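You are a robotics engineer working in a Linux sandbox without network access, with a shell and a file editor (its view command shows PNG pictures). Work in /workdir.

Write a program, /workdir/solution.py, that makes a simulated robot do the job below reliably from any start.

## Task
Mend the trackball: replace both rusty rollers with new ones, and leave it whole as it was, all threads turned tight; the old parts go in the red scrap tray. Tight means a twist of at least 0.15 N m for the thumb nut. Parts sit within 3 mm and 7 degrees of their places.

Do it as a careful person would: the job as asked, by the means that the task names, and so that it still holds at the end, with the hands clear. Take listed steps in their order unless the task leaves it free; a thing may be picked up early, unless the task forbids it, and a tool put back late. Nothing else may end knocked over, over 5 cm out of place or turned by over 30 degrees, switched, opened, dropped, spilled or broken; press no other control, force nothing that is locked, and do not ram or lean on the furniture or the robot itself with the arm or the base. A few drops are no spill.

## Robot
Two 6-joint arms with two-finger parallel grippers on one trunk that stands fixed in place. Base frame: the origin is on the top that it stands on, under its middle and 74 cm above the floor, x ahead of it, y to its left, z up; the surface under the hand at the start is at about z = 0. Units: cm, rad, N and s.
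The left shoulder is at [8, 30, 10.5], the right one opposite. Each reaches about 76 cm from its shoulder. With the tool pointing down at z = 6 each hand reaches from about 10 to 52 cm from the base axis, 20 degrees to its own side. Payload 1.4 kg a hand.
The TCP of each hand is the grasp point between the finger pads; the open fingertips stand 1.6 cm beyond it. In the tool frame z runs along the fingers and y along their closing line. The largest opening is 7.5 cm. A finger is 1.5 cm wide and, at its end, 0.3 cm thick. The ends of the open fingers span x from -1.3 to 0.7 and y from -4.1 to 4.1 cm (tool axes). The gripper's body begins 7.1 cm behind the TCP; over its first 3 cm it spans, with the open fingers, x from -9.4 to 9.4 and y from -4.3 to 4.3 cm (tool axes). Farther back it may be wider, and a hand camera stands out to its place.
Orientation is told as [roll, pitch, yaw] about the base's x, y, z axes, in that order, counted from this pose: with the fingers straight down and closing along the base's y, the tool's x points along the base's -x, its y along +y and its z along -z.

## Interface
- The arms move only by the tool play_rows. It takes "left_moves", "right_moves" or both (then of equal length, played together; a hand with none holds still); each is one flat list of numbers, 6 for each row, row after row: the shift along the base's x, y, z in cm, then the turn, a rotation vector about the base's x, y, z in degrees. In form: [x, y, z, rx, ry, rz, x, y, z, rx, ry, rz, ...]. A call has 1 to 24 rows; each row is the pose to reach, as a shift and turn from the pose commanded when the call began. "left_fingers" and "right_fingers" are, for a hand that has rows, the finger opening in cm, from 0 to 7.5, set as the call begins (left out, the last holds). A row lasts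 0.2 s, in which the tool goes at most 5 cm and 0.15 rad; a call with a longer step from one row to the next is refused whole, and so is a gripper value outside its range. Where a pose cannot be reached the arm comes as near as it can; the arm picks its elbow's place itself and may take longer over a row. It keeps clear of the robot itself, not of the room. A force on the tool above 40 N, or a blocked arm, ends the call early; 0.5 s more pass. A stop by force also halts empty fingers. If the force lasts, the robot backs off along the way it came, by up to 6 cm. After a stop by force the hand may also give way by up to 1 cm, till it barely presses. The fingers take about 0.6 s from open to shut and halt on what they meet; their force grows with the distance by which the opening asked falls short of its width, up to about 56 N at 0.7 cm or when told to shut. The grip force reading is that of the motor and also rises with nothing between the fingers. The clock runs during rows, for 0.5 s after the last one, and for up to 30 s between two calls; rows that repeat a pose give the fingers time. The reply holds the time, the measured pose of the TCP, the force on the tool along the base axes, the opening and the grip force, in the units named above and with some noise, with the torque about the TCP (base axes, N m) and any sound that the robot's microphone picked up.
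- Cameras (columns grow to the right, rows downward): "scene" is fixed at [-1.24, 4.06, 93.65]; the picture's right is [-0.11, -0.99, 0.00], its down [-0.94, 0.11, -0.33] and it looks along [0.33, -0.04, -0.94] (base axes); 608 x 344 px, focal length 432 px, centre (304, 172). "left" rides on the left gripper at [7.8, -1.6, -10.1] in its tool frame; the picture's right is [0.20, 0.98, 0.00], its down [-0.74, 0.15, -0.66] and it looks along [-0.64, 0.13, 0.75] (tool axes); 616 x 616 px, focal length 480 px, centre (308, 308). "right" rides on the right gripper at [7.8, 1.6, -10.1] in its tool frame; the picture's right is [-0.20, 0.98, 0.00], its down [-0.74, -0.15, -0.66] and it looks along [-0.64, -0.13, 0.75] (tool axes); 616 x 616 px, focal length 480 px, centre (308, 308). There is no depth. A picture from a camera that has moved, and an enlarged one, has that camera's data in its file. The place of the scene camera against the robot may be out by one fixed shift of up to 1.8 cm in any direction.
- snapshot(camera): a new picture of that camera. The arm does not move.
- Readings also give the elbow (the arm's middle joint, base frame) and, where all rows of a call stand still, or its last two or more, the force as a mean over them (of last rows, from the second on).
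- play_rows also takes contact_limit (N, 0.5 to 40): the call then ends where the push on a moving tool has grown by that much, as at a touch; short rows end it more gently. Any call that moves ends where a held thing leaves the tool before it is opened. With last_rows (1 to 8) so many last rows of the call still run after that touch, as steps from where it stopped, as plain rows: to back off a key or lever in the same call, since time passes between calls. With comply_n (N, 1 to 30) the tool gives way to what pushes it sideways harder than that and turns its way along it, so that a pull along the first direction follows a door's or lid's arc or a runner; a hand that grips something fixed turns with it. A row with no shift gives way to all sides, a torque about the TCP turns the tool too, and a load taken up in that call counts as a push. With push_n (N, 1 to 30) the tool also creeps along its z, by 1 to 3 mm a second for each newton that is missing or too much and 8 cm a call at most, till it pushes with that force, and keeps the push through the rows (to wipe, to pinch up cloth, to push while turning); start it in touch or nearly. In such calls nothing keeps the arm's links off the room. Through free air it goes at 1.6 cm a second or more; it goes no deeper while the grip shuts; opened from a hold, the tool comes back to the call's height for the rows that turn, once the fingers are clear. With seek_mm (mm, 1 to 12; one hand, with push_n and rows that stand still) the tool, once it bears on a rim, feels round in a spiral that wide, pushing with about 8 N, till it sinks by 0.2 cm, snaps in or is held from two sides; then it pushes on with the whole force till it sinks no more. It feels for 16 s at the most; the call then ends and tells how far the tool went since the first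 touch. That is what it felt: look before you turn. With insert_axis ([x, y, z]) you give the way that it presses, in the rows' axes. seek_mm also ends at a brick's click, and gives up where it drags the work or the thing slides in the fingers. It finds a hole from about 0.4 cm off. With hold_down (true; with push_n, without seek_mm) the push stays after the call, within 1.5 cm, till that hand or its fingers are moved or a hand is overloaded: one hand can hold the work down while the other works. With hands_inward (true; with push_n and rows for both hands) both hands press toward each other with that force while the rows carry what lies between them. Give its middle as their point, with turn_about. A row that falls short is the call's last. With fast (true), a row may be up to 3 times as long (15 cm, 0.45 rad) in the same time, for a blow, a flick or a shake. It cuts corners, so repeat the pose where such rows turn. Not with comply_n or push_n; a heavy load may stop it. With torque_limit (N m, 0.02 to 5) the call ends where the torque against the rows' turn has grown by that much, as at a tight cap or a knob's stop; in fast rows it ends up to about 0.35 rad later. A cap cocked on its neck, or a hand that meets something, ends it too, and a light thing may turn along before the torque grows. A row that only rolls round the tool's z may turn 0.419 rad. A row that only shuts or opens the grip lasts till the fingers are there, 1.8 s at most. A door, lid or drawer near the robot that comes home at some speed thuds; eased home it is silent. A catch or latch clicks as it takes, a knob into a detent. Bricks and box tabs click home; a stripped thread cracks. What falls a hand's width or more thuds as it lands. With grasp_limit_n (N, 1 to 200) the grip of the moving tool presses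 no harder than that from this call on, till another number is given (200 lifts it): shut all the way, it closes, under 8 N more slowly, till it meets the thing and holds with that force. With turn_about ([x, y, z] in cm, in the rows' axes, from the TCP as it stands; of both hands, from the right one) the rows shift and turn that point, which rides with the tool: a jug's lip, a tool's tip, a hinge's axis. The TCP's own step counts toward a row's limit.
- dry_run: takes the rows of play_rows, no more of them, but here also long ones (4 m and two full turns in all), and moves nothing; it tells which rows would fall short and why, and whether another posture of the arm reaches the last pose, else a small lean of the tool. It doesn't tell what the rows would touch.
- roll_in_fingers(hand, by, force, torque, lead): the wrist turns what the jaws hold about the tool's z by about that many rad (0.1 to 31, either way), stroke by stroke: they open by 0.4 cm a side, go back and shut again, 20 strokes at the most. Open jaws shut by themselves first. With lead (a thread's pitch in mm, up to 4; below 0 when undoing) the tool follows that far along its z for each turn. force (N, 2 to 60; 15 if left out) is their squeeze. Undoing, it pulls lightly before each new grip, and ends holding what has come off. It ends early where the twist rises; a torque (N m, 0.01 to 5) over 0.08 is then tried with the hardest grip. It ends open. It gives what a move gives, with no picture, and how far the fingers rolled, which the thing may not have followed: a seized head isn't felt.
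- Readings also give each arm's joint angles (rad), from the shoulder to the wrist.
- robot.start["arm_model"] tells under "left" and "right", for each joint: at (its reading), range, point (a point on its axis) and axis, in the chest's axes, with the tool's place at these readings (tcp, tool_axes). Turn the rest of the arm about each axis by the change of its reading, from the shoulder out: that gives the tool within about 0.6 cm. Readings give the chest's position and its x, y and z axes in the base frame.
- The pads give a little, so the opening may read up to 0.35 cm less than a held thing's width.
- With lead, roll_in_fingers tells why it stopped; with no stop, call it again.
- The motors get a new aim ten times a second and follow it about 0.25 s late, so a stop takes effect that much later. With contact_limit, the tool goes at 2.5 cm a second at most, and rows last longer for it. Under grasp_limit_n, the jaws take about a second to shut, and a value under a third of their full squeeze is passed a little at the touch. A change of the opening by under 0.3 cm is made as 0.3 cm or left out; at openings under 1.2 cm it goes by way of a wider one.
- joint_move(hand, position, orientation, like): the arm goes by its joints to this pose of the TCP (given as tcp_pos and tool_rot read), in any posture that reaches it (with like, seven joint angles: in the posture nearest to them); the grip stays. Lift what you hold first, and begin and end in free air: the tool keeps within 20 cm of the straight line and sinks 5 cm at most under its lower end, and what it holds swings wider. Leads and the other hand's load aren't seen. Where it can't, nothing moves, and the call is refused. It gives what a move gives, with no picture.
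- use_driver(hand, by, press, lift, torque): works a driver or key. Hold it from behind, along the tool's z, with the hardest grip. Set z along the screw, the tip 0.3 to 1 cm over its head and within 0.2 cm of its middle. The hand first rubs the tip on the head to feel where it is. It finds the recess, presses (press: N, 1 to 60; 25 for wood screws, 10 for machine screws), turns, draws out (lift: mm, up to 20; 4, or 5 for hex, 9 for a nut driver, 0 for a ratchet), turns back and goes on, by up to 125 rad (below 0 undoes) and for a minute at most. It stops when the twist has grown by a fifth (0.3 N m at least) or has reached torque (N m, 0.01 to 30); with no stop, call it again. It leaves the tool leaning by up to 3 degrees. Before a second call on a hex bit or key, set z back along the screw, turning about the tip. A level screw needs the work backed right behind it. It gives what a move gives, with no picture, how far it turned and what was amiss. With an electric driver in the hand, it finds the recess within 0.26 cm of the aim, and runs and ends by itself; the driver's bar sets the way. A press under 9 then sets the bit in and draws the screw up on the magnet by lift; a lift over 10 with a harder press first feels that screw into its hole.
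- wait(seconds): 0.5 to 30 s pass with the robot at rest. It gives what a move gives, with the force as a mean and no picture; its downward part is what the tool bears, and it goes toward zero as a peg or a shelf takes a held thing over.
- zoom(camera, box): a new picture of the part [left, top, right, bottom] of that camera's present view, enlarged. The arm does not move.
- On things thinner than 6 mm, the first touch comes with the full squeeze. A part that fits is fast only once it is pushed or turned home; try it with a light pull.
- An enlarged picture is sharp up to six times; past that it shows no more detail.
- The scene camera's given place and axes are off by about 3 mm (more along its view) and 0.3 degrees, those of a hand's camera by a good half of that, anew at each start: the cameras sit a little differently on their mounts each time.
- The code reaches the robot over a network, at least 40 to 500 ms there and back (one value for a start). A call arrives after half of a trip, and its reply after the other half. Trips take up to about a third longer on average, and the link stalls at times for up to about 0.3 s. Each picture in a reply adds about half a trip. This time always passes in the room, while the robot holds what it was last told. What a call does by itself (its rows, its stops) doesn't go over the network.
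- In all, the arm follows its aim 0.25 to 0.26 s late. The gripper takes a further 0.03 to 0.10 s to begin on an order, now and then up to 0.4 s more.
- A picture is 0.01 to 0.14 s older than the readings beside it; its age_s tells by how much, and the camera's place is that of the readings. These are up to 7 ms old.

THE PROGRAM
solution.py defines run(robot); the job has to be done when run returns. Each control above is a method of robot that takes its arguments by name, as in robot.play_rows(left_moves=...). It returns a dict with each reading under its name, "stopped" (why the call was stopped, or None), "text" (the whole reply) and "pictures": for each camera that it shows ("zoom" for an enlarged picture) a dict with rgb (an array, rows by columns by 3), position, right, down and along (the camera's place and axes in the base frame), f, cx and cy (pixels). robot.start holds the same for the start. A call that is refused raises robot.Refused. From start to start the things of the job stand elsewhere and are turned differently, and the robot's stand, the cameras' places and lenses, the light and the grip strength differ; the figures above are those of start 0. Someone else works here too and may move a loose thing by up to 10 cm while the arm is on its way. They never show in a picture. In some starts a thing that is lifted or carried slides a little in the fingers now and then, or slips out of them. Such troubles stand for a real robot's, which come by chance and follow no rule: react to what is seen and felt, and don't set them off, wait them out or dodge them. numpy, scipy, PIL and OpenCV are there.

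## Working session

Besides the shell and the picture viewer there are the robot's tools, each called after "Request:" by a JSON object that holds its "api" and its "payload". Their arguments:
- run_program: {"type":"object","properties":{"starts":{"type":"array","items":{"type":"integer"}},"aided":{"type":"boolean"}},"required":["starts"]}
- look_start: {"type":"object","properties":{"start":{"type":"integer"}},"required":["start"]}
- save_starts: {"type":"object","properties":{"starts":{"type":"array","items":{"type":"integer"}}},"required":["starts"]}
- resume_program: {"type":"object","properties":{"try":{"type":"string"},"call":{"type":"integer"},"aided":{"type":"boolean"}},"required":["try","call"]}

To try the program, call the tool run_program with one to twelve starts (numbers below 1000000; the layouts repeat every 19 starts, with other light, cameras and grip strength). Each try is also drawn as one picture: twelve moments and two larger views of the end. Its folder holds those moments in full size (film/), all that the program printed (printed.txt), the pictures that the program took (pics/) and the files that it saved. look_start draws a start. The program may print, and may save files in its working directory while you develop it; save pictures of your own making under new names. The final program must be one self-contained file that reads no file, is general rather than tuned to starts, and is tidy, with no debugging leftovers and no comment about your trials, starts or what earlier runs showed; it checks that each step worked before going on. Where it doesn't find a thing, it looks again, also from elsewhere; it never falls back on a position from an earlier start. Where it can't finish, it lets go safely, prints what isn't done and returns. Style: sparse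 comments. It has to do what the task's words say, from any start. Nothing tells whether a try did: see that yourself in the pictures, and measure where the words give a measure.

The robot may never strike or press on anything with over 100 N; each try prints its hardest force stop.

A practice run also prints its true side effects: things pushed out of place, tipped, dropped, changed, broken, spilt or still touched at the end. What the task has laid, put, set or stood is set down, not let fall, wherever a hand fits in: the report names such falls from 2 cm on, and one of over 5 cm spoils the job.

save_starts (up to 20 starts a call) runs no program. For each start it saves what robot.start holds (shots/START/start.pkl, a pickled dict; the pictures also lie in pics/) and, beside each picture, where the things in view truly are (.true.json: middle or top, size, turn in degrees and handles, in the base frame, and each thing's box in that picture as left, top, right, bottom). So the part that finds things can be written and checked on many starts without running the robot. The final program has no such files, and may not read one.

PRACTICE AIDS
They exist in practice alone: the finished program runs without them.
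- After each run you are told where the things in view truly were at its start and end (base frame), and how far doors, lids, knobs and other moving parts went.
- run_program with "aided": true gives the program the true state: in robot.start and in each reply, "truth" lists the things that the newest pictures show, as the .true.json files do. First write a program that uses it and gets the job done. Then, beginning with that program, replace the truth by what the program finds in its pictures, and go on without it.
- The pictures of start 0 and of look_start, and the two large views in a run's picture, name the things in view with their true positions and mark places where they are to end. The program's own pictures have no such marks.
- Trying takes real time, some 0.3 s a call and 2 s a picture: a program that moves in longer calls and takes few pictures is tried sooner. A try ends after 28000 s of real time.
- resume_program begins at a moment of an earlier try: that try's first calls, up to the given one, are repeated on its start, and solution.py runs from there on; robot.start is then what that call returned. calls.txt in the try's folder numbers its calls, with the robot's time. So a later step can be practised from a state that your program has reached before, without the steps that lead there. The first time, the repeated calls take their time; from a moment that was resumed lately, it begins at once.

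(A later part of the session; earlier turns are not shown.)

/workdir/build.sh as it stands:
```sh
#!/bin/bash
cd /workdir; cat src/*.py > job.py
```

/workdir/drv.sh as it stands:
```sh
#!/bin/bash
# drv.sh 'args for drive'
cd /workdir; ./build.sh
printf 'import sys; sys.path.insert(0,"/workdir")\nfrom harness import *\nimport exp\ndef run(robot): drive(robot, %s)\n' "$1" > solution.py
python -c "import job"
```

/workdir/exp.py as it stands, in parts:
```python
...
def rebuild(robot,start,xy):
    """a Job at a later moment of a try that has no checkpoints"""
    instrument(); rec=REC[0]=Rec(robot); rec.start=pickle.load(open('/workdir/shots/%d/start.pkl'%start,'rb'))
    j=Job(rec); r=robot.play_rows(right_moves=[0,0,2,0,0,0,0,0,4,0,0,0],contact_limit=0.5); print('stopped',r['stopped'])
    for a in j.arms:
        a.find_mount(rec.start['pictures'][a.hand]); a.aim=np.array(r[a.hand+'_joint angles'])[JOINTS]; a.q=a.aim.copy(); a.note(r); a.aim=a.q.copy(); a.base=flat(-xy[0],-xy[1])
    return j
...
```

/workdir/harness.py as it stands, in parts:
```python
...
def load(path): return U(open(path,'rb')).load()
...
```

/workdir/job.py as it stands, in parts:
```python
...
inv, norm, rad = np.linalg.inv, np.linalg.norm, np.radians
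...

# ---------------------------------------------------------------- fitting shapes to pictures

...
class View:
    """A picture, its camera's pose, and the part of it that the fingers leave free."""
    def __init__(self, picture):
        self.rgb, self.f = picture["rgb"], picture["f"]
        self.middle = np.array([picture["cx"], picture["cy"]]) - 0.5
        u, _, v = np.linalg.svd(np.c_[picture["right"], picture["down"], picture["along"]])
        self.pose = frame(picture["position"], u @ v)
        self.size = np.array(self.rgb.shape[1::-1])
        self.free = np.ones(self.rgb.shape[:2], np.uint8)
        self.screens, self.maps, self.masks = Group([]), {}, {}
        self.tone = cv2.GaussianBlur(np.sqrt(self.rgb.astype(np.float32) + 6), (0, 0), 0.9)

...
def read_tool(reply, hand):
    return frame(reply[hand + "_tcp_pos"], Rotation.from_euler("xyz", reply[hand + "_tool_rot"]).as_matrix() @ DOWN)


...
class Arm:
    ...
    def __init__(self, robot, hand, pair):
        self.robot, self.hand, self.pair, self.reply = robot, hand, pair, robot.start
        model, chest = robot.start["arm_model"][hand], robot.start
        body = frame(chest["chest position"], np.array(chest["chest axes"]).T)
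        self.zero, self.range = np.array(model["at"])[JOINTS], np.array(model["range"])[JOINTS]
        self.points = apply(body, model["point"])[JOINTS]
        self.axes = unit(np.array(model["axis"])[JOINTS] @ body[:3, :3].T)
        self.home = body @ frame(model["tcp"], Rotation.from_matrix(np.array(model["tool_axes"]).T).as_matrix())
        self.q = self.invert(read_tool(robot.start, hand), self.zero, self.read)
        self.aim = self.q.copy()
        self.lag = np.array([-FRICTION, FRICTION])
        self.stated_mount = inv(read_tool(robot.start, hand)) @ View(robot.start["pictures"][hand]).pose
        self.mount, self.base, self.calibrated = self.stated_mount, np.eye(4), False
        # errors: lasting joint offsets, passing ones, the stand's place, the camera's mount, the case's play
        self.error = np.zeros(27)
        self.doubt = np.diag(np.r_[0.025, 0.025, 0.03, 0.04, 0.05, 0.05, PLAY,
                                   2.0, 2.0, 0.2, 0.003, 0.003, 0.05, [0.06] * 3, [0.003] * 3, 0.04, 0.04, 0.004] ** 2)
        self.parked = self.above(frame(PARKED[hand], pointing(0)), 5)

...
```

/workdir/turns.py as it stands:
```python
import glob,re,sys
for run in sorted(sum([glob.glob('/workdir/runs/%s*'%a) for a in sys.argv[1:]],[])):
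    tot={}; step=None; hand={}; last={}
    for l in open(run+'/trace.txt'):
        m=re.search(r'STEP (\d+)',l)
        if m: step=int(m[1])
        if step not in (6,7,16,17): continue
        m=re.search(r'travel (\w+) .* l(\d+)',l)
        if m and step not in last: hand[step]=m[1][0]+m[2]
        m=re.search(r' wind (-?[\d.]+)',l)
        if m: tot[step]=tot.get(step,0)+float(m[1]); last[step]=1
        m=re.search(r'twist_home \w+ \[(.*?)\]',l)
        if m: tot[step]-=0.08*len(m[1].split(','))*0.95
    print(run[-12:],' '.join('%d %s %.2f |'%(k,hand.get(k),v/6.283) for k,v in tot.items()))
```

```bash
cd /workdir && python - <<'EOF'
import pickle,glob,numpy as np,json
from job import *
np.set_printoptions(precision=1,suppress=True,linewidth=170)
for s in sorted(int(p.split('/')[1]) for p in glob.glob('shots/*/start.pkl')):
    if s<1000: continue
    d=pickle.load(open('shots/%d/start.pkl'%s,'rb')); p=d['pictures']
    m=inv(read_tool(d,'left'))@View(p['left']).pose
    print(s,'head' if 'head' in d['text'] else '    ',np.array(p['scene']['position']),round(p['scene']['f']),p['scene']['rgb'].shape[:2],'|',m[:3,3],m[:3,2].round(2).tolist(),round(p['left']['f']),p['left']['rgb'].shape[:2],np.array(d['chest position']))
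F=[]
for p in glob.glob('runs/0[345]*_start*/pics/000_left.json'):
    F.append((json.load(open(p))['f'],json.load(open(p.replace('left','scene')))['f'],json.load(open(p.replace('left','scene')))['position'][2]))
print(np.percentile(F,[0,5,50,95,100],axis=0))
EOF
```

```text
1001      [ -4.9  -1.6 133.5] 473 (344, 608) | [  7.7  -1.6 -10. ] [-0.64, 0.13, 0.75] 480 (616, 616) [-0.  -0.  10.5]
2347      [ -0.3 -13.2  95.3] 433 (344, 608) | [  7.7  -1.6 -10. ] [-0.64, 0.13, 0.75] 480 (616, 616) [ 0.  -0.  10.5]
3590      [-2.3  9.3 98.7] 409 (344, 608) | [ 7.8 -1.7 -9.9] [-0.64, 0.13, 0.75] 480 (616, 616) [-0.   0.  10.5]
7777      [-18.7  56.7  63. ] 473 (344, 608) | [  7.8  -1.6 -10. ] [-0.64, 0.13, 0.75] 480 (616, 616) [-0.   0.  10.5]
12345      [-10.5  42.5  78.4] 473 (344, 608) | [ 7.8 -1.7 -9.9] [-0.64, 0.14, 0.75] 480 (616, 616) [-0.  -0.  10.5]
23456      [ 4.1  5.1 97.5] 408 (344, 608) | [  7.7  -1.6 -10. ] [-0.64, 0.13, 0.75] 480 (616, 616) [ 0.   0.  10.5]
34567      [-42.5  75.1  82.5] 473 (344, 608) | [  7.8  -1.6 -10. ] [-0.64, 0.13, 0.75] 480 (616, 616) [-0.  -0.  10.5]
45678      [-4.1 -4.4 89.5] 473 (344, 608) | [  7.8  -1.5 -10. ] [-0.64, 0.13, 0.75] 480 (616, 616) [-0.   0.  10.5]
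56789      [ 0.   9.9 95.4] 440 (344, 608) | [  7.8  -1.6 -10. ] [-0.64, 0.13, 0.75] 480 (616, 616) [ 0.  -0.  10.5]
67890      [  7.7 -16.7  99.3] 440 (344, 608) | [  7.8  -1.6 -10. ] [-0.64, 0.13, 0.75] 480 (616, 616) [ 0.   0.  10.5]
101010      [-14.   35.4  84.3] 473 (344, 608) | [  7.7  -1.6 -10. ] [-0.64, 0.14, 0.75] 480 (616, 616) [ 0.  -0.  10.5]
202021      [  4.  -16.9  97.8] 370 (344, 608) | [  7.8  -1.6 -10. ] [-0.64, 0.13, 0.75] 480 (616, 616) [ 0.   0.  10.5]
303032      [ 4.6 12.  98.4] 473 (344, 608) | [  7.7  -1.6 -10. ] [-0.64, 0.13, 0.75] 480 (616, 616) [ 0.  -0.  10.5]
404043      [ 0.3 41.6 84.3] 473 (344, 608) | [  7.8  -1.5 -10. ] [-0.64, 0.13, 0.75] 480 (616, 616) [-0.   0.  10.5]
505054      [-40.5  69.   78.8] 473 (344, 608) | [  7.7  -1.6 -10. ] [-0.64, 0.13, 0.76] 480 (616, 616) [-0.   0.  10.5]
606065      [-0.3 45.2 84.8] 473 (344, 608) | [  7.7  -1.7 -10. ] [-0.64, 0.13, 0.76] 480 (616, 616) [-0.  -0.  10.5]
707076      [  1.3 -15.5  95.3] 441 (344, 608) | [  7.8  -1.5 -10. ] [-0.64, 0.14, 0.75] 480 (616, 616) [ 0.   0.  10.5]
808087      [ 8.  -5.8 98. ] 399 (344, 608) | [  7.7  -1.6 -10. ] [-0.64, 0.13, 0.75] 480 (616, 616) [ 0.   0.  10.5]
909098      [-11.9  39.4  81.4] 473 (344, 608) | [  7.8  -1.7 -10. ] [-0.64, 0.13, 0.75] 480 (616, 616) [ 0.  -0.  10.5]
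999999      [ 6.9 -2.8 98.3] 393 (344, 608) | [  7.7  -1.6 -10. ] [-0.64, 0.13, 0.75] 480 (616, 616) [-0.   0.  10.5]
[[479.9 222.2  36.8]
 [479.9 372.9  60.6]
 [479.9 471.8  96.1]
 [479.9 472.6 124.8]
 [479.9 472.6 133.1]]
```

```bash
cd /workdir && ./drv.sh "" && rm -rf old/src_053 && cp -r src old/src_053 && cat solution.py
```

```text
import sys; sys.path.insert(0,"/workdir")
from harness import *
import exp
def run(robot): drive(robot, )
```

Request:
{"api": "run_program", "payload": {"starts": [7777,12345,34567,101010,505054,909098,1001,404043,606065,2347,45678]}}

```text
start 7777: the program ran to its end; ended at 1051 s after 770 calls; force stops 0; side effects: none; picture: runs/054_start7777/film.png
truly, at the start (base frame, cm): new roller middle [18.9, 14.4, 2.4], turned 143.0 degrees; new roller middle [24.6, -14.8, 2.5], turned -76.0 degrees; ball middle [31.3, 7.6, 4.9], turned -90.0 degrees; trackball cover middle [31.3, 7.6, 5.7], turned -90.0 degrees; thumb nut middle [26.3, 12.6, 6.9], turned -90.0 degrees; thumb nut middle [36.3, 2.6, 6.9], turned -90.0 degrees; red scrap tray top [39.8, -15.4, 1.8], turned 90.0 degrees; scrap tray middle [39.8, -15.4, 2.7], turned -90.0 degrees; trackball base middle [31.3, 7.6, 4.2], turned -90.0 degrees; trackball project board middle [31.3, 7.6, 1.6], turned -90.0 degrees; trackball leaflet middle [56.7, 8.5, 13.3], turned -90.0 degrees
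truly, at the end (base frame, cm): new roller middle [34.6, 6.8, 3.6], turned -90.0 degrees; new roller middle [30.5, 10.9, 3.6], turned -180.0 degrees; ball middle [31.3, 7.6, 4.9], turned -90.0 degrees; trackball cover middle [31.2, 7.6, 5.7], turned -90.0 degrees; thumb nut middle [36.3, 2.6, 6.9], turned 56.0 degrees; rusty roller middle [39.7, -18.6, 2.9], turned -180.0 degrees; rusty roller middle [39.8, -12.8, 2.8], turned 180.0 degrees; scrap tray middle [39.8, -15.4, 2.7], turned -90.0 degrees; trackball base middle [31.3, 7.6, 4.2], turned -90.0 degrees; trackball project board middle [31.3, 7.6, 1.6], turned -90.0 degrees; trackball leaflet middle [56.7, 8.5, 13.3], turned -90.0 degrees
end step 19 calls 770 sim 1051 wall 1852 cpu 156

start 12345: the program ran to its end; ended at 1150 s after 734 calls; force stops 0; side effects: none; picture: runs/054_start12345/film.png
truly, at the start (base frame, cm): new roller middle [22.1, -14.0, 2.4], turned -101.0 degrees; new roller middle [31.3, -8.2, 2.4], turned 51.0 degrees; ball middle [36.3, 7.6, 4.9], turned -90.0 degrees; trackball cover middle [36.3, 7.6, 5.7], turned -90.0 degrees; thumb nut middle [31.3, 12.6, 6.9], turned -90.0 degrees; thumb nut middle [41.3, 2.6, 6.9], turned -90.0 degrees; red scrap tray top [44.8, -15.4, 1.8], turned 90.0 degrees; scrap tray middle [44.8, -15.4, 2.7], turned -90.0 degrees; trackball base middle [36.3, 7.6, 4.2], turned -90.0 degrees; trackball project board middle [36.3, 7.6, 1.6], turned -90.0 degrees; trackball leaflet middle [62.1, 5.2, 13.3], turned -89.0 degrees
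truly, at the end (base frame, cm): new roller middle [39.7, 6.9, 3.6], turned -90.0 degrees; new roller middle [35.7, 10.9, 3.6], turned -180.0 degrees; ball middle [36.4, 7.6, 4.9], turned -11.0 degrees; trackball cover middle [36.4, 7.5, 5.7], turned -90.0 degrees; thumb nut middle [41.3, 2.6, 6.9], turned -19.0 degrees; rusty roller middle [44.9, -17.8, 2.8], turned 177.0 degrees; rusty roller middle [44.9, -13.0, 2.9], turned -178.0 degrees; red scrap tray top [44.8, -15.4, 1.8], turned 90.0 degrees; scrap tray middle [44.8, -15.4, 2.7], turned -90.0 degrees; trackball base middle [36.3, 7.6, 4.2], turned -90.0 degrees; trackball project board middle [36.3, 7.6, 1.6], turned -90.0 degrees
end step 19 calls 734 sim 1150 wall 1918 cpu 127

start 34567: the program ran to its end; ended at 1220 s after 718 calls; force stops 0; side effects: none; picture: runs/054_start34567/film.png
truly, at the start (base frame, cm): new roller middle [18.9, 14.4, 2.4], turned 143.0 degrees; new roller middle [24.6, -14.8, 2.5], turned -76.0 degrees; ball middle [31.3, 7.6, 4.9], turned -90.0 degrees; trackball cover middle [31.3, 7.6, 5.7], turned -90.0 degrees; thumb nut middle [26.3, 12.6, 6.9], turned -90.0 degrees; thumb nut middle [36.3, 2.6, 6.9], turned -90.0 degrees; red scrap tray top [39.8, -15.4, 1.8], turned 90.0 degrees; scrap tray middle [39.8, -15.4, 2.7], turned -90.0 degrees; trackball base middle [31.3, 7.6, 4.2], turned -90.0 degrees; trackball project board middle [31.3, 7.6, 1.6], turned -90.0 degrees; trackball leaflet middle [56.7, 8.5, 13.3], turned -90.0 degrees; monitor plug middle [30.1, 55.3, 0.6], turned -90.0 degrees; monitor plug middle [30.1, 59.5, 0.6], turned -90.0 degrees; patch lead middle [20.5, 57.5, 0.3]; phono plug middle [29.8, 62.3, 0.6],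 turned -90.0 degrees
truly, at the end (base frame, cm): new roller middle [34.6, 6.9, 3.6], turned -90.0 degrees; ball middle [31.3, 7.6, 4.9], turned -44.0 degrees; trackball cover middle [31.3, 7.6, 5.7], turned -90.0 degrees; thumb nut middle [36.3, 2.6, 6.9], turned 73.0 degrees; rusty roller middle [39.7, -18.5, 2.9], turned 180.0 degrees; rusty roller middle [39.8, -13.1, 2.9], turned -179.0 degrees; red scrap tray top [39.8, -15.4, 1.8], turned 90.0 degrees; monitor plug middle [30.1, 55.3, 0.6], turned -90.0 degrees; patch lead middle [20.5, 57.5, 0.3]; monitor plug middle [30.1, 59.5, 0.6], turned -90.0 degrees; scrap tray middle [39.8, -15.4, 2.7], turned -90.0 degrees; phono plug middle [29.8, 62.3, 0.6], turned -90.0 degrees; trackball base middle [31.3, 7.6, 4.2], turned -90.0 degrees; trackball project board middle [31.3, 7.6, 1.6], turned -90.0 degrees; trackball leaflet middle [56.7, 8.5, 13.3], turned -90.0 degrees
#360 Mishap: a new roller is not properly in the hand
end step 19 calls 718 sim 1220 wall 1977 cpu 169

start 101010: the program ran to its end; ended at 1014 s after 748 calls; force stops 0; side effects: none; picture: runs/054_start101010/film.png
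truly, at the start (base frame, cm): new roller middle [18.9, 14.4, 2.4], turned 143.0 degrees; new roller middle [24.6, -14.8, 2.5], turned -76.0 degrees; ball middle [31.3, 7.6, 4.9], turned -90.0 degrees; trackball cover middle [31.3, 7.6, 5.7], turned -90.0 degrees; thumb nut middle [26.3, 12.6, 6.9], turned -90.0 degrees; thumb nut middle [36.3, 2.6, 6.9], turned -90.0 degrees; red scrap tray top [39.8, -15.4, 1.8], turned 90.0 degrees; scrap tray middle [39.8, -15.4, 2.7], turned -90.0 degrees; trackball base middle [31.3, 7.6, 4.2], turned -90.0 degrees; trackball project board middle [31.3, 7.6, 1.6], turned -90.0 degrees; trackball leaflet middle [56.7, 8.5, 13.3], turned -90.0 degrees; monitor plug middle [30.1, 55.3, 0.6], turned -90.0 degrees; monitor plug middle [30.1, 59.5, 0.6], turned -90.0 degrees; patch lead middle [20.5, 57.5, 0.3]; phono plug middle [29.8, 62.3, 0.6], turned -90.0 degrees; phono plug middle [29.8, 66.5, 0.6], turned -90.0 degrees
truly, at the end (base frame, cm): new roller middle [30.6, 10.9, 3.6], turned 179.0 degrees; new roller middle [34.6, 6.9, 3.6], turned -91.0 degrees; ball middle [31.3, 7.6, 4.9], turned -88.0 degrees; trackball cover middle [31.4, 7.5, 5.7], turned -91.0 degrees; thumb nut middle [26.4, 12.6, 6.9], turned 44.0 degrees; thumb nut middle [36.3, 2.5, 6.9], turned -32.0 degrees; rusty roller middle [39.8, -18.3, 2.9], turned 179.0 degrees; rusty roller middle [39.8, -12.7, 2.9], turned 180.0 degrees; red scrap tray top [39.8, -15.4, 1.8], turned 90.0 degrees; monitor plug middle [30.1, 55.3, 0.6], turned -90.0 degrees; patch lead middle [20.5, 57.5, 0.3]; monitor plug middle [30.1, 59.5, 0.6], turned -90.0 degrees; scrap tray middle [39.8, -15.4, 2.7], turned -90.0 degrees; phono plug middle [29.8, 62.3, 0.6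], turned -90.0 degrees; patch lead middle [20.5, 64.4, 0.3]; phono plug middle [29.8, 66.5, 0.6], turned -90.0 degrees
end step 19 calls 748 sim 1014 wall 1755 cpu 133

start 505054: the program ran to its end; ended at 1243 s after 777 calls; force stops 0; side effects: none; picture: runs/054_start505054/film.png
truly, at the start (base frame, cm): new roller middle [11.6, 8.2, 1.1], turned -146.0 degrees; ball middle [31.3, 7.6, 4.9], turned -90.0 degrees; trackball cover middle [31.3, 7.6, 5.7], turned -90.0 degrees; thumb nut middle [26.3, 12.6, 6.9], turned -90.0 degrees; thumb nut middle [36.3, 2.6, 6.9], turned -90.0 degrees; red scrap tray top [39.8, -15.4, 1.8], turned 90.0 degrees; scrap tray middle [39.8, -15.4, 2.7], turned -90.0 degrees; trackball base middle [31.3, 7.6, 4.2], turned -90.0 degrees; trackball project board middle [31.3, 7.6, 1.6], turned -90.0 degrees; trackball leaflet middle [56.9, 8.9, 13.3], turned -90.0 degrees; monitor plug middle [30.1, 55.3, 0.6], turned -90.0 degrees; monitor plug middle [30.1, 59.5, 0.6], turned -90.0 degrees; patch lead middle [20.5, 57.5, 0.3]; phono plug middle [29.8, 62.3, 0.6], turned -90.0 degrees; phono plug middle [29.8, 66.5, 0.6], turned -90.0 degrees
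truly, at the end (base frame, cm): new roller middle [30.6, 10.9, 3.6], turned -180.0 degrees; new roller middle [34.6, 7.0, 3.6], turned -90.0 degrees; ball middle [31.3, 7.6, 4.9], turned -86.0 degrees; trackball cover middle [31.3, 7.6, 5.7], turned -90.0 degrees; thumb nut middle [36.3, 2.6, 6.9], turned 62.0 degrees; rusty roller middle [39.8, -18.4, 2.9], turned 179.0 degrees; rusty roller middle [39.8, -12.5, 2.9], turned 179.0 degrees; red scrap tray top [39.8, -15.4, 1.8], turned 90.0 degrees; monitor plug middle [30.1, 55.3, 0.6], turned -90.0 degrees; patch lead middle [20.5, 57.5, 0.3]; monitor plug middle [30.1, 59.5, 0.6], turned -90.0 degrees; scrap tray middle [39.8, -15.4, 2.7], turned -90.0 degrees; phono plug middle [29.8, 62.3, 0.6], turned -90.0 degrees; phono plug middle [29.8, 66.5, 0.6], turned -90.0 degrees; trackball base middle [31.3, 7.6, 4.2], turned -90.0 degrees; trackball project board middle [31.3, 7.6, 1.6], turned -90.0 degrees
#301 Mishap: the arm was stopped on its way
end step 19 calls 777 sim 1243 wall 2195 cpu 160

start 909098: the program ran to its end; ended at 1087 s after 715 calls; force stops 0; side effects: none; picture: runs/054_start909098/film.png
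truly, at the start (base frame, cm): new roller middle [41.6, -3.9, 2.4], turned 112.0 degrees; new roller middle [34.8, -13.5, 2.5], turned 94.0 degrees; ball middle [31.3, -2.4, 4.9], turned -90.0 degrees; trackball cover middle [31.3, -2.4, 5.7], turned -90.0 degrees; thumb nut middle [26.3, 2.6, 6.9], turned -90.0 degrees; thumb nut middle [36.3, -7.4, 6.9], turned -90.0 degrees; red scrap tray top [39.8, -25.4, 1.8], turned 90.0 degrees; scrap tray middle [39.8, -25.4, 2.7], turned -90.0 degrees; trackball base middle [31.3, -2.4, 4.2], turned -90.0 degrees; trackball project board middle [31.3, -2.4, 1.6], turned -90.0 degrees; trackball leaflet middle [56.3, -2.4, 13.3], turned -90.0 degrees
truly, at the end (base frame, cm): new roller middle [34.6, -3.1, 3.6], turned -90.0 degrees; ball middle [31.3, -2.4, 4.9], turned -91.0 degrees; trackball cover middle [31.3, -2.4, 5.7], turned -90.0 degrees; thumb nut middle [26.3, 2.6, 6.9], turned 88.0 degrees; thumb nut middle [36.2, -7.4, 6.9], turned 82.0 degrees; rusty roller middle [39.8, -28.3, 2.8], turned -179.0 degrees; rusty roller middle [39.8, -22.4, 2.9], turned 179.0 degrees; red scrap tray top [39.8, -25.4, 1.8], turned 90.0 degrees; scrap tray middle [39.8, -25.4, 2.7], turned -90.0 degrees; trackball base middle [31.3, -2.4, 4.2], turned -90.0 degrees; trackball project board middle [31.3, -2.4, 1.6], turned -90.0 degrees; trackball leaflet middle [56.3, -2.4, 13.3], turned -90.0 degrees
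end step 19 calls 715 sim 1087 wall 1882 cpu 126

start 1001: the program ran to its end; ended at 1377 s after 788 calls; force stops 0; side effects: none; picture: runs/054_start1001/film.png
truly, at the start (base frame, cm): new roller middle [19.4, -7.4, 1.7], turned -138.0 degrees; new roller middle [24.2, -17.9, 2.4], turned -14.0 degrees; ball middle [36.3, 7.6, 4.9], turned -90.0 degrees; trackball cover middle [36.3, 7.6, 5.7], turned -90.0 degrees; thumb nut middle [31.3, 12.6, 6.9], turned -90.0 degrees; thumb nut middle [41.3, 2.6, 6.9], turned -90.0 degrees; red scrap tray top [44.8, -15.4, 1.8], turned 90.0 degrees; scrap tray middle [44.8, -15.4, 2.7], turned -90.0 degrees; trackball base middle [36.3, 7.6, 4.2], turned -90.0 degrees; trackball project board middle [36.3, 7.6, 1.6], turned -90.0 degrees; monitor plug middle [35.1, 55.3, 0.6], turned -90.0 degrees; trackball leaflet middle [61.3, 7.6, 13.3], turned -90.0 degrees; monitor plug middle [35.1, 59.5, 0.6], turned -90.0 degrees; patch lead middle [25.5, 57.5, 0.3]; phono plug middle [34.8, 62.3, 0.6], turned -90.0 degrees; phono plug middle [34.8, 66.5, 0.6], turned -90.0 degrees
truly, at the end (base frame, cm): new roller middle [39.7, 6.9, 3.6], turned -90.0 degrees; ball middle [36.4, 7.6, 4.9], turned -38.0 degrees; trackball cover middle [36.4, 7.7, 5.7], turned -90.0 degrees; thumb nut middle [31.3, 12.6, 6.9], turned 66.0 degrees; thumb nut middle [41.4, 2.6, 6.9], turned 40.0 degrees; rusty roller middle [44.8, -18.0, 2.9], turned 177.0 degrees; rusty roller middle [45.0, -12.4, 2.9], turned 180.0 degrees; red scrap tray top [44.8, -15.4, 1.8], turned 90.0 degrees; patch lead middle [25.5, 57.5, 0.3]; monitor plug middle [35.1, 59.5, 0.6], turned -90.0 degrees; phono plug middle [34.8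, 62.3, 0.6], turned -90.0 degrees; patch lead middle [25.5, 64.4, 0.3]; scrap tray middle [44.8, -15.4, 2.7], turned -90.0 degrees; phono plug middle [34.8, 66.5, 0.6], turned -90.0 degrees; trackball base middle [36.3, 7.6, 4.2], turned -90.0 degrees; trackball project board middle [36.3, 7.6, 1.6], turned -90.0 degrees
#307 Mishap: a new roller is not where it was
end step 19 calls 788 sim 1376 wall 2236 cpu 175

start 404043: the program ran to its end; ended at 1005 s after 736 calls; force stops 0; side effects: none; picture: runs/054_start404043/film.png
truly, at the start (base frame, cm): new roller middle [18.4, -20.9, 2.4], turned -141.0 degrees; new roller middle [18.3, 6.4, 2.4], turned -130.0 degrees; ball middle [31.3, 7.6, 4.9], turned -90.0 degrees; trackball cover middle [31.3, 7.6, 5.7], turned -90.0 degrees; thumb nut middle [26.3, 12.6, 6.9], turned -90.0 degrees; thumb nut middle [36.3, 2.6, 6.9], turned -90.0 degrees; red scrap tray top [38.0, -13.7, 1.8], turned 101.0 degrees; scrap tray middle [38.0, -13.7, 2.7], turned -79.0 degrees; trackball base middle [31.3, 7.6, 4.2], turned -90.0 degrees; trackball project board middle [31.3, 7.6, 1.6], turned -90.0 degrees; trackball leaflet middle [57.1, 4.4, 13.3], turned -90.0 degrees
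truly, at the end (base frame, cm): new roller middle [30.6, 11.0, 3.6], turned 180.0 degrees; new roller middle [34.6, 6.9, 3.6], turned -90.0 degrees; ball middle [31.3, 7.7, 4.9], turned -42.0 degrees; trackball cover middle [31.3, 7.7, 5.7], turned -91.0 degrees; thumb nut middle [26.3, 12.7, 6.9], turned 80.0 degrees; thumb nut middle [36.2, 2.6, 6.9], turned 137.0 degrees; rusty roller middle [38.2, -16.6, 2.9], turned -169.0 degrees; rusty roller middle [37.3, -11.3, 2.9], turned -168.0 degrees; red scrap tray top [38.0, -13.7, 1.8], turned 101.0 degrees; scrap tray middle [38.0, -13.7, 2.7], turned -79.0 degrees; trackball base middle [31.3, 7.6, 4.2], turned -90.0 degrees; trackball project board middle [31.3, 7.6, 1.6], turned -90.0 degrees
#569 Mishap: a thumb nut is not where it was
end step 19 calls 736 sim 1005 wall 1764 cpu 146

start 606065: the program ran to its end; ended at 1136 s after 763 calls; force stops 0; side effects: none; picture: runs/054_start606065/film.png
truly, at the start (base frame, cm): new roller middle [23.8, 1.6, 2.4], turned 78.0 degrees; new roller middle [25.5, -26.7, 2.4], turned -58.0 degrees; ball middle [36.3, 2.6, 4.9], turned -90.0 degrees; trackball cover middle [36.3, 2.6, 5.7], turned -90.0 degrees; thumb nut middle [31.3, 7.6, 6.9], turned -90.0 degrees; thumb nut middle [41.3, -2.4, 6.9], turned -90.0 degrees; red scrap tray top [44.8, -20.4, 1.8], turned 90.0 degrees; scrap tray middle [44.8, -20.4, 2.7], turned -90.0 degrees; trackball base middle [36.3, 2.6, 4.2], turned -90.0 degrees; trackball project board middle [36.3, 2.6, 1.6], turned -90.0 degrees; trackball leaflet middle [62.4, 3.5, 13.3], turned -91.0 degrees
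truly, at the end (base frame, cm): new roller middle [35.5, 6.0, 3.6], turned 179.0 degrees; ball middle [36.3, 2.6, 4.9], turned -90.0 degrees; trackball cover middle [36.2, 2.7, 5.7], turned -91.0 degrees; thumb nut middle [31.3, 7.6, 6.9], turned 60.0 degrees; thumb nut middle [41.2, -2.4, 6.9], turned -65.0 degrees; rusty roller middle [44.5, -23.2, 2.9], turned 180.0 degrees; rusty roller middle [44.7, -17.4, 2.9], turned 178.0 degrees; red scrap tray top [44.8, -20.4, 1.8], turned 90.0 degrees; scrap tray middle [44.8, -20.4, 2.7], turned -90.0 degrees; trackball base middle [36.3, 2.6, 4.2], turned -91.0 degrees; trackball project board middle [36.3, 2.6, 1.6], turned -90.0 degrees
end step 19 calls 763 sim 1136 wall 1868 cpu 119

start 2347: the program ran to its end; ended at 1113 s after 810 calls; force stops 0; side effects: none; picture: runs/054_start2347/film.png
truly, at the start (base frame, cm): new roller middle [22.5, 6.1, 2.3], turned -23.0 degrees; new roller middle [16.0, -12.2, 1.1], turned -127.0 degrees; ball middle [36.3, 7.6, 4.9], turned -90.0 degrees; trackball cover middle [36.3, 7.6, 5.7], turned -90.0 degrees; thumb nut middle [31.3, 12.6, 6.9], turned -90.0 degrees; thumb nut middle [41.3, 2.6, 6.9], turned -90.0 degrees; red scrap tray top [44.8, -15.4, 1.8], turned 90.0 degrees; scrap tray middle [44.8, -15.4, 2.7], turned -90.0 degrees; trackball base middle [36.3, 7.6, 4.2], turned -90.0 degrees; trackball project board middle [36.3, 7.6, 1.6], turned -90.0 degrees; trackball leaflet middle [61.3, 7.6, 13.3], turned -90.0 degrees; patch lead middle [25.5, 57.5, 0.3]; patch lead middle [25.5, 64.4, 0.3]
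truly, at the end (base frame, cm): new roller middle [35.7, 10.9, 3.6], turned 179.0 degrees; new roller middle [39.6, 6.8, 3.6], turned -91.0 degrees; ball middle [36.3, 7.6, 4.9], turned -42.0 degrees; trackball cover middle [36.4, 7.5, 5.7], turned -91.0 degrees; thumb nut middle [31.4, 12.6, 6.9], turned 83.0 degrees; thumb nut middle [41.3, 2.5, 6.9], turned 17.0 degrees; rusty roller middle [44.7, -18.2, 2.9], turned 179.0 degrees; rusty roller middle [44.9, -13.0, 2.9], turned -177.0 degrees; red scrap tray top [44.8, -15.4, 1.8], turned 90.0 degrees; patch lead middle [25.5, 57.5, 0.3]; phono plug middle [34.8, 62.3, 0.6], turned -90.0 degrees; patch lead middle [25.5, 64.4, 0.3]; scrap tray middle [44.8, -15.4, 2.7], turned -90.0 degrees; trackball base middle [36.3, 7.6, 4.2], turned -91.0 degrees; trackball project board middle [36.3, 7.6, 1.6], turned -90.0 degrees
#344 Mishap: the hand was stopped on its way down
#656 Mishap: a thumb nut is not where it was
end step 19 calls 810 sim 1113 wall 1933 cpu 161

start 45678: the program ran to its end; ended at 962 s after 698 calls; force stops 0; side effects: none; picture: runs/054_start45678/film.png
truly, at the start (base frame, cm): new roller middle [41.2, 2.3, 2.4], turned 99.0 degrees; new roller middle [9.3, -5.4, 1.1], turned -143.0 degrees; ball middle [31.3, 7.6, 4.9], turned -90.0 degrees; trackball cover middle [31.3, 7.6, 5.7], turned -90.0 degrees; thumb nut middle [26.3, 12.6, 6.9], turned -90.0 degrees; thumb nut middle [36.3, 2.6, 6.9], turned -90.0 degrees; red scrap tray top [39.8, -15.4, 1.8], turned 90.0 degrees; scrap tray middle [39.8, -15.4, 2.7], turned -90.0 degrees; trackball base middle [31.3, 7.6, 4.2], turned -90.0 degrees; trackball project board middle [31.3, 7.6, 1.6], turned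 -90.0 degrees; trackball leaflet middle [56.8, 6.5, 13.3], turned -91.0 degrees; monitor plug middle [30.1, 55.3, 0.6], turned -90.0 degrees; monitor plug middle [30.1, 59.5, 0.6], turned -90.0 degrees; patch lead middle [20.5, 57.5, 0.3]
truly, at the end (base frame, cm): new roller middle [34.6, 7.0, 3.6], turned -90.0 degrees; ball middle [31.3, 7.6, 4.9], turned -45.0 degrees; trackball cover middle [31.4, 7.6, 5.7], turned -89.0 degrees; thumb nut middle [26.3, 12.5, 6.9], turned 61.0 degrees; thumb nut middle [36.4, 2.6, 6.9], turned 13.0 degrees; rusty roller middle [39.8, -18.4, 2.9], turned 180.0 degrees; rusty roller middle [39.9, -12.7, 2.9], turned -179.0 degrees; red scrap tray top [39.8, -15.4, 1.8], turned 90.0 degrees; monitor plug middle [30.1, 55.3, 0.6], turned -90.0 degrees; scrap tray middle [39.8, -15.4, 2.7], turned -90.0 degrees; trackball base middle [31.3, 7.6, 4.2], turned -89.0 degrees; trackball project board middle [31.3, 7.6, 1.6], turned -90.0 degrees
end step 19 calls 698 sim 962 wall 1739 cpu 133
```

```bash
cd /workdir; ls; cat build.sh; cat drv.sh; python turns.py 054; for s in 34567 505054 1001 404043 2347; do echo "== $s"; grep -B3 -A5 MISHAP runs/054_start$s/trace.txt | cut -c1-220; done
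```

```text
__pycache__
aims.py
aims2.py
aims3.py
build.sh
drv.sh
dv.py
e1.py
ed.py
exp.py
harness.py
job.py
lg.py
mont.py
obs_tiles.pkl
old
pics
runs
shots
show.py
solution.py
src
start0
sv.py
t1.py
t10.py
t11.py
t12.py
t13.py
t14.py
t15.py
t16.py
t17.py
t18.py
t19.py
t2.py
t20.py
t21.py
t22.py
t23.py
t24.py
t25.py
t26.py
t27.py
t28.py
t29.py
t3.py
t30.py
t31.py
t4.py
t5.py
t6.py
t7.py
t8.py
t9.py
turns.py
v
#!/bin/bash
cd /workdir; cat src/*.py > job.py
#!/bin/bash
# drv.sh 'args for drive'
cd /workdir; ./build.sh
printf 'import sys; sys.path.insert(0,"/workdir")\nfrom harness import *\nimport exp\ndef run(robot): drive(robot, %s)\n' "$1" > solution.py
python -c "import job" 
54_start1001 6 l6 6.03 | 7 l0 6.03 | 16 l0 -5.65 | 17 l10 -5.67 |
_start101010 6 l1 6.03 | 7 l1 6.04 | 16 l1 -5.69 | 17 l1 -5.64 |
4_start12345 6 l12 5.77 | 7 l1 6.02 | 16 l1 -5.64 | 17 l13 -5.65 |
54_start2347 6 l6 6.02 | 7 l0 6.03 | 16 l1 -5.63 | 17 l9 -5.74 |
4_start34567 6 l1 6.03 | 7 l0 6.04 | 16 l0 -5.61 | 17 l0 -5.60 |
_start404043 6 l0 6.03 | 7 l1 6.04 | 16 l1 -5.60 | 17 l4 -5.68 |
4_start45678 6 l0 6.02 | 7 l0 6.03 | 16 l0 -5.65 | 17 l1 -5.70 |
_start505054 6 l0 6.03 | 7 l0 6.04 | 16 l0 -5.64 | 17 l1 -6.23 |
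_start606065 6 r8 5.77 | 7 l0 6.03 | 16 l0 -5.59 | 17 r10 -5.73 |
54_start7777 6 l1 6.02 | 7 l1 6.03 | 16 l1 -5.64 | 17 l0 -5.66 |
_start909098 6 r0 6.03 | 7 r0 6.03 | 16 l1 -5.65 | 17 r1 -5.68 |
== 34567
#357    grip (0, 30) (-6.71 -22.04 3.43 y104 l5) F[-2.1, -1.4, 0.0] T[-0.01, 0.01, 0.01] w1.29 g22
#359 !! play_rows stopped in row 2 (right hand): the held thing left the tool; the commanded pose is now the measured one stopped in row 2 (right hand): the held thing left the tool; the commanded pose is now the measure
#360   load new roller None [0.00 0.00 0.00 0.0 0.0 0.0] (-6.69 -21.62 5.08 y104) w0.00 case - ar 0.52/381[0.00 0.02 0.05 0.1 -0.0 -0.0]
#360 MISHAP Mishap: a new roller is not properly in the hand
#360 RECOVER {'keep': True}
#361   load new roller None [0.00 0.00 0.00 0.0 0.0 0.0] (-6.69 -21.63 5.09 y104) w0.00 case - ar 0.52/382[0.01 -0.00 0.00 -0.0 0.0 -0.0]
#362    grip (1.2,) (-6.61 -22.01 6.13 y103 l5) F[-0.7, -0.7, 0.6] T[-0.02, 0.0, -0.02] w1.18 g0
#364   travel right (-9.09 -23.58 13.06 y41 l4) 3.2s
#365    grip (7.5,) (-9.12 -23.54 13.05 y41 l4) F[-0.9, 0.0, 0.1] T[0.03, -0.01, 0.01] w7.51 g0
== 505054
#297    grip (0, 30) (-0.39 3.33 4.31 y-0 l6) F[5.3, 7.7, 1.2] T[-0.02, -0.02, 0.03] w1.30 g26
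#300   load rusty roller None [0.04 0.02 0.02 0.0 0.2 0.2] (-0.00 3.23 5.95 y-0) w1.30 case 0.64/536[0.04 -0.05 0.01 0.0 0.0 -0.0] ar 0.63/89[0.00 0.00 0.01 0.0 -0.0 0.0]
#301 !! play_rows stopped in row 7 (right hand): the held thing left the tool; the commanded pose is now the measured one stopped in row 7 (right hand): the held thing left the tool; the commanded pose is now the measure
#301 MISHAP Mishap: the arm was stopped on its way
#301 RECOVER {'keep': True}
#302   load rusty roller None [0.00 0.00 0.00 0.0 0.0 0.0] (3.82 -3.40 8.75 y5) w0.00 case 0.65/509[0.19 0.11 0.07 0.2 -0.2 -0.1] ar 0.65/45[-0.02 -0.00 0.01 -0.0 -0.1 -0.0]
#303    grip (1.2,) (3.46 -3.43 9.51 y5 l6) F[-1.2, -2.1, -1.0] T[0.0, -0.06, 0.02] w1.20 g0
#305   travel right (1.83 -5.65 13.01 y48 l10) 2.8s
#306    grip (7.5,) (1.81 -5.72 13.08 y48 l10) F[-4.1, -4.0, -3.1] T[-0.02, 0.01, 0.01] w7.48 g0
== 1001
#306   travel right (-16.78 -14.48 6.66 y37 l25) 7.0s
#307   spot new roller None 3.1s
#307   locate new roller None None (-16.26 -14.46 1.37 y41)  case 0.63/267[-0.06 -0.02 -0.04 -0.0 0.1 0.0] ar 0.60/485[-0.07 0.08 -0.08 0.4 0.0 -0.3]
#307 MISHAP Mishap: a new roller is not where it was
#307 RECOVER {'keep': True}
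#308    grip (3.9000000000000004,) (-16.88 -14.40 6.43 y37 l25) F[-0.7, -3.2, -2.0] T[0.05, -0.01, -0.03] w3.89 g0
#310   travel right (-12.97 -25.34 7.82 y-14 l7) 4.0s
#311   locate new roller 0.67/0.96 [-0.04 0.03 0.01 -0.1 -0.2 0.1] (-12.79 -25.38 2.38 y166)  case - ar 0.67/442[0.00 0.10 0.20 0.2 -0.4 0.1]
#313    settle z5.23 [0.11 0.02 0.14] -> [0.04 0.02 0.20 0.3 -0.0 -0.3] n1 F[0.1, 0.9, 0.7] T[0.03, 0.1, -0.04] w2.78 g0
== 404043
#568   travel left (-4.49 -12.02 7.45 y-59 l0) 7.0s
#569   spot thumb nut None 3.9s
#569   locate thumb nut None None (-4.09 -11.98 1.42 y0)  case 0.70/78[0.14 0.16 0.00 0.1 -0.0 0.3] ar 0.70/289[0.04 0.00 -0.18 0.4 0.1 0.0]
#569 MISHAP Mishap: a thumb nut is not where it was
#569 RECOVER {'keep': True}
#570    grip (4.87,) (-4.35 -11.79 7.07 y-58 l1) F[4.3, -6.8, 2.4] T[0.06, 0.03, -0.02] w4.87 g0
#572   travel left (-5.70 -9.31 12.80 y-58 l4) 2.0s
#573    grip (7.5,) (-5.77 -9.36 12.61 y-58 l4) F[-0.3, 1.6, -1.8] T[-0.04, -0.03, -0.01] w7.47 g0
#574   peer (array([ -4.09, -11.98]), 0) case 0.72/203[-0.06 0.01 -0.07 0.1 0.1 0.1] ar 0.67/411[-0.02 0.00 -0.04 0.1 -0.1 -0.1]
== 2347
#332   travel right (3.24 -0.64 7.05 y90 l12) 5.8s
#333   load new roller None [-0.01 -0.01 0.00 0.0 0.0 0.1] (3.23 -0.07 6.21 y90) w1.30 case 0.60/575[-0.09 0.13 -0.04 -0.0 -0.0 0.2] ar -
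#344    settle z5.42 [0.04 0.12 0.43] -> [-0.00 0.10 0.65 0.1 -0.2 0.2] n10 F[5.4, 6.8, 2.2] T[-0.07, 0.08, -0.07] w1.30 g28
#344 MISHAP Mishap: the hand was stopped on its way down
#344 RECOVER {'keep': True}
#345   load new roller None [0.01 -0.00 -0.01 0.0 0.3 0.0] (3.26 -0.00 3.86 y90) w1.30 case 0.59/407[0.00 0.01 -0.11 -0.2 0.0 0.0] ar -
#347   travel right (-12.06 -10.29 5.75 y56 l4) 3.8s
#348   load new roller None [-0.02 -0.01 0.02 0.0 -0.1 0.0] (-11.75 -10.04 4.90 y56) w1.30 case - ar 0.62/161[0.16 -0.04 0.03 0.0 -0.2 -0.1]
#350    grip (2.75,) (-12.34 -10.45 3.25 y56 l4) F[-0.2, 0.5, 0.9] T[0.03, -0.01, 0.05] w2.78 g0
--
#655   travel left (1.60 -11.81 7.85 y-30 l9) 5.1s
#656   spot thumb nut None 3.0s
#656   locate thumb nut None None (1.95 -11.81 1.40 y-0)  case 0.56/176[0.04 0.12 -0.07 0.1 0.1 0.1] ar 0.63/191[0.07 0.02 -0.02 -0.1 0.0 0.1]
#656 MISHAP Mishap: a thumb nut is not where it was
#656 RECOVER {'keep': True}
#657    grip (4.97,) (1.65 -11.68 7.74 y-29 l9) F[-6.1, 7.6, -3.9] T[-0.03, -0.05, -0.03] w4.97 g0
#659   travel left (-0.18 -9.80 12.93 y-46 l12) 2.0s
#660    grip (7.5,) (-0.31 -9.67 12.89 y-45 l12) F[-3.4, 3.0, -2.4] T[0.01, -0.01, -0.06] w7.46 g0
#661   peer (array([  1.95, -11.81]), 0) case 0.64/146[-0.02 0.05 -0.08 0.1 0.1 0.0] ar 0.65/216[0.05 -0.00 -0.03 -0.0 -0.0 0.1]
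```

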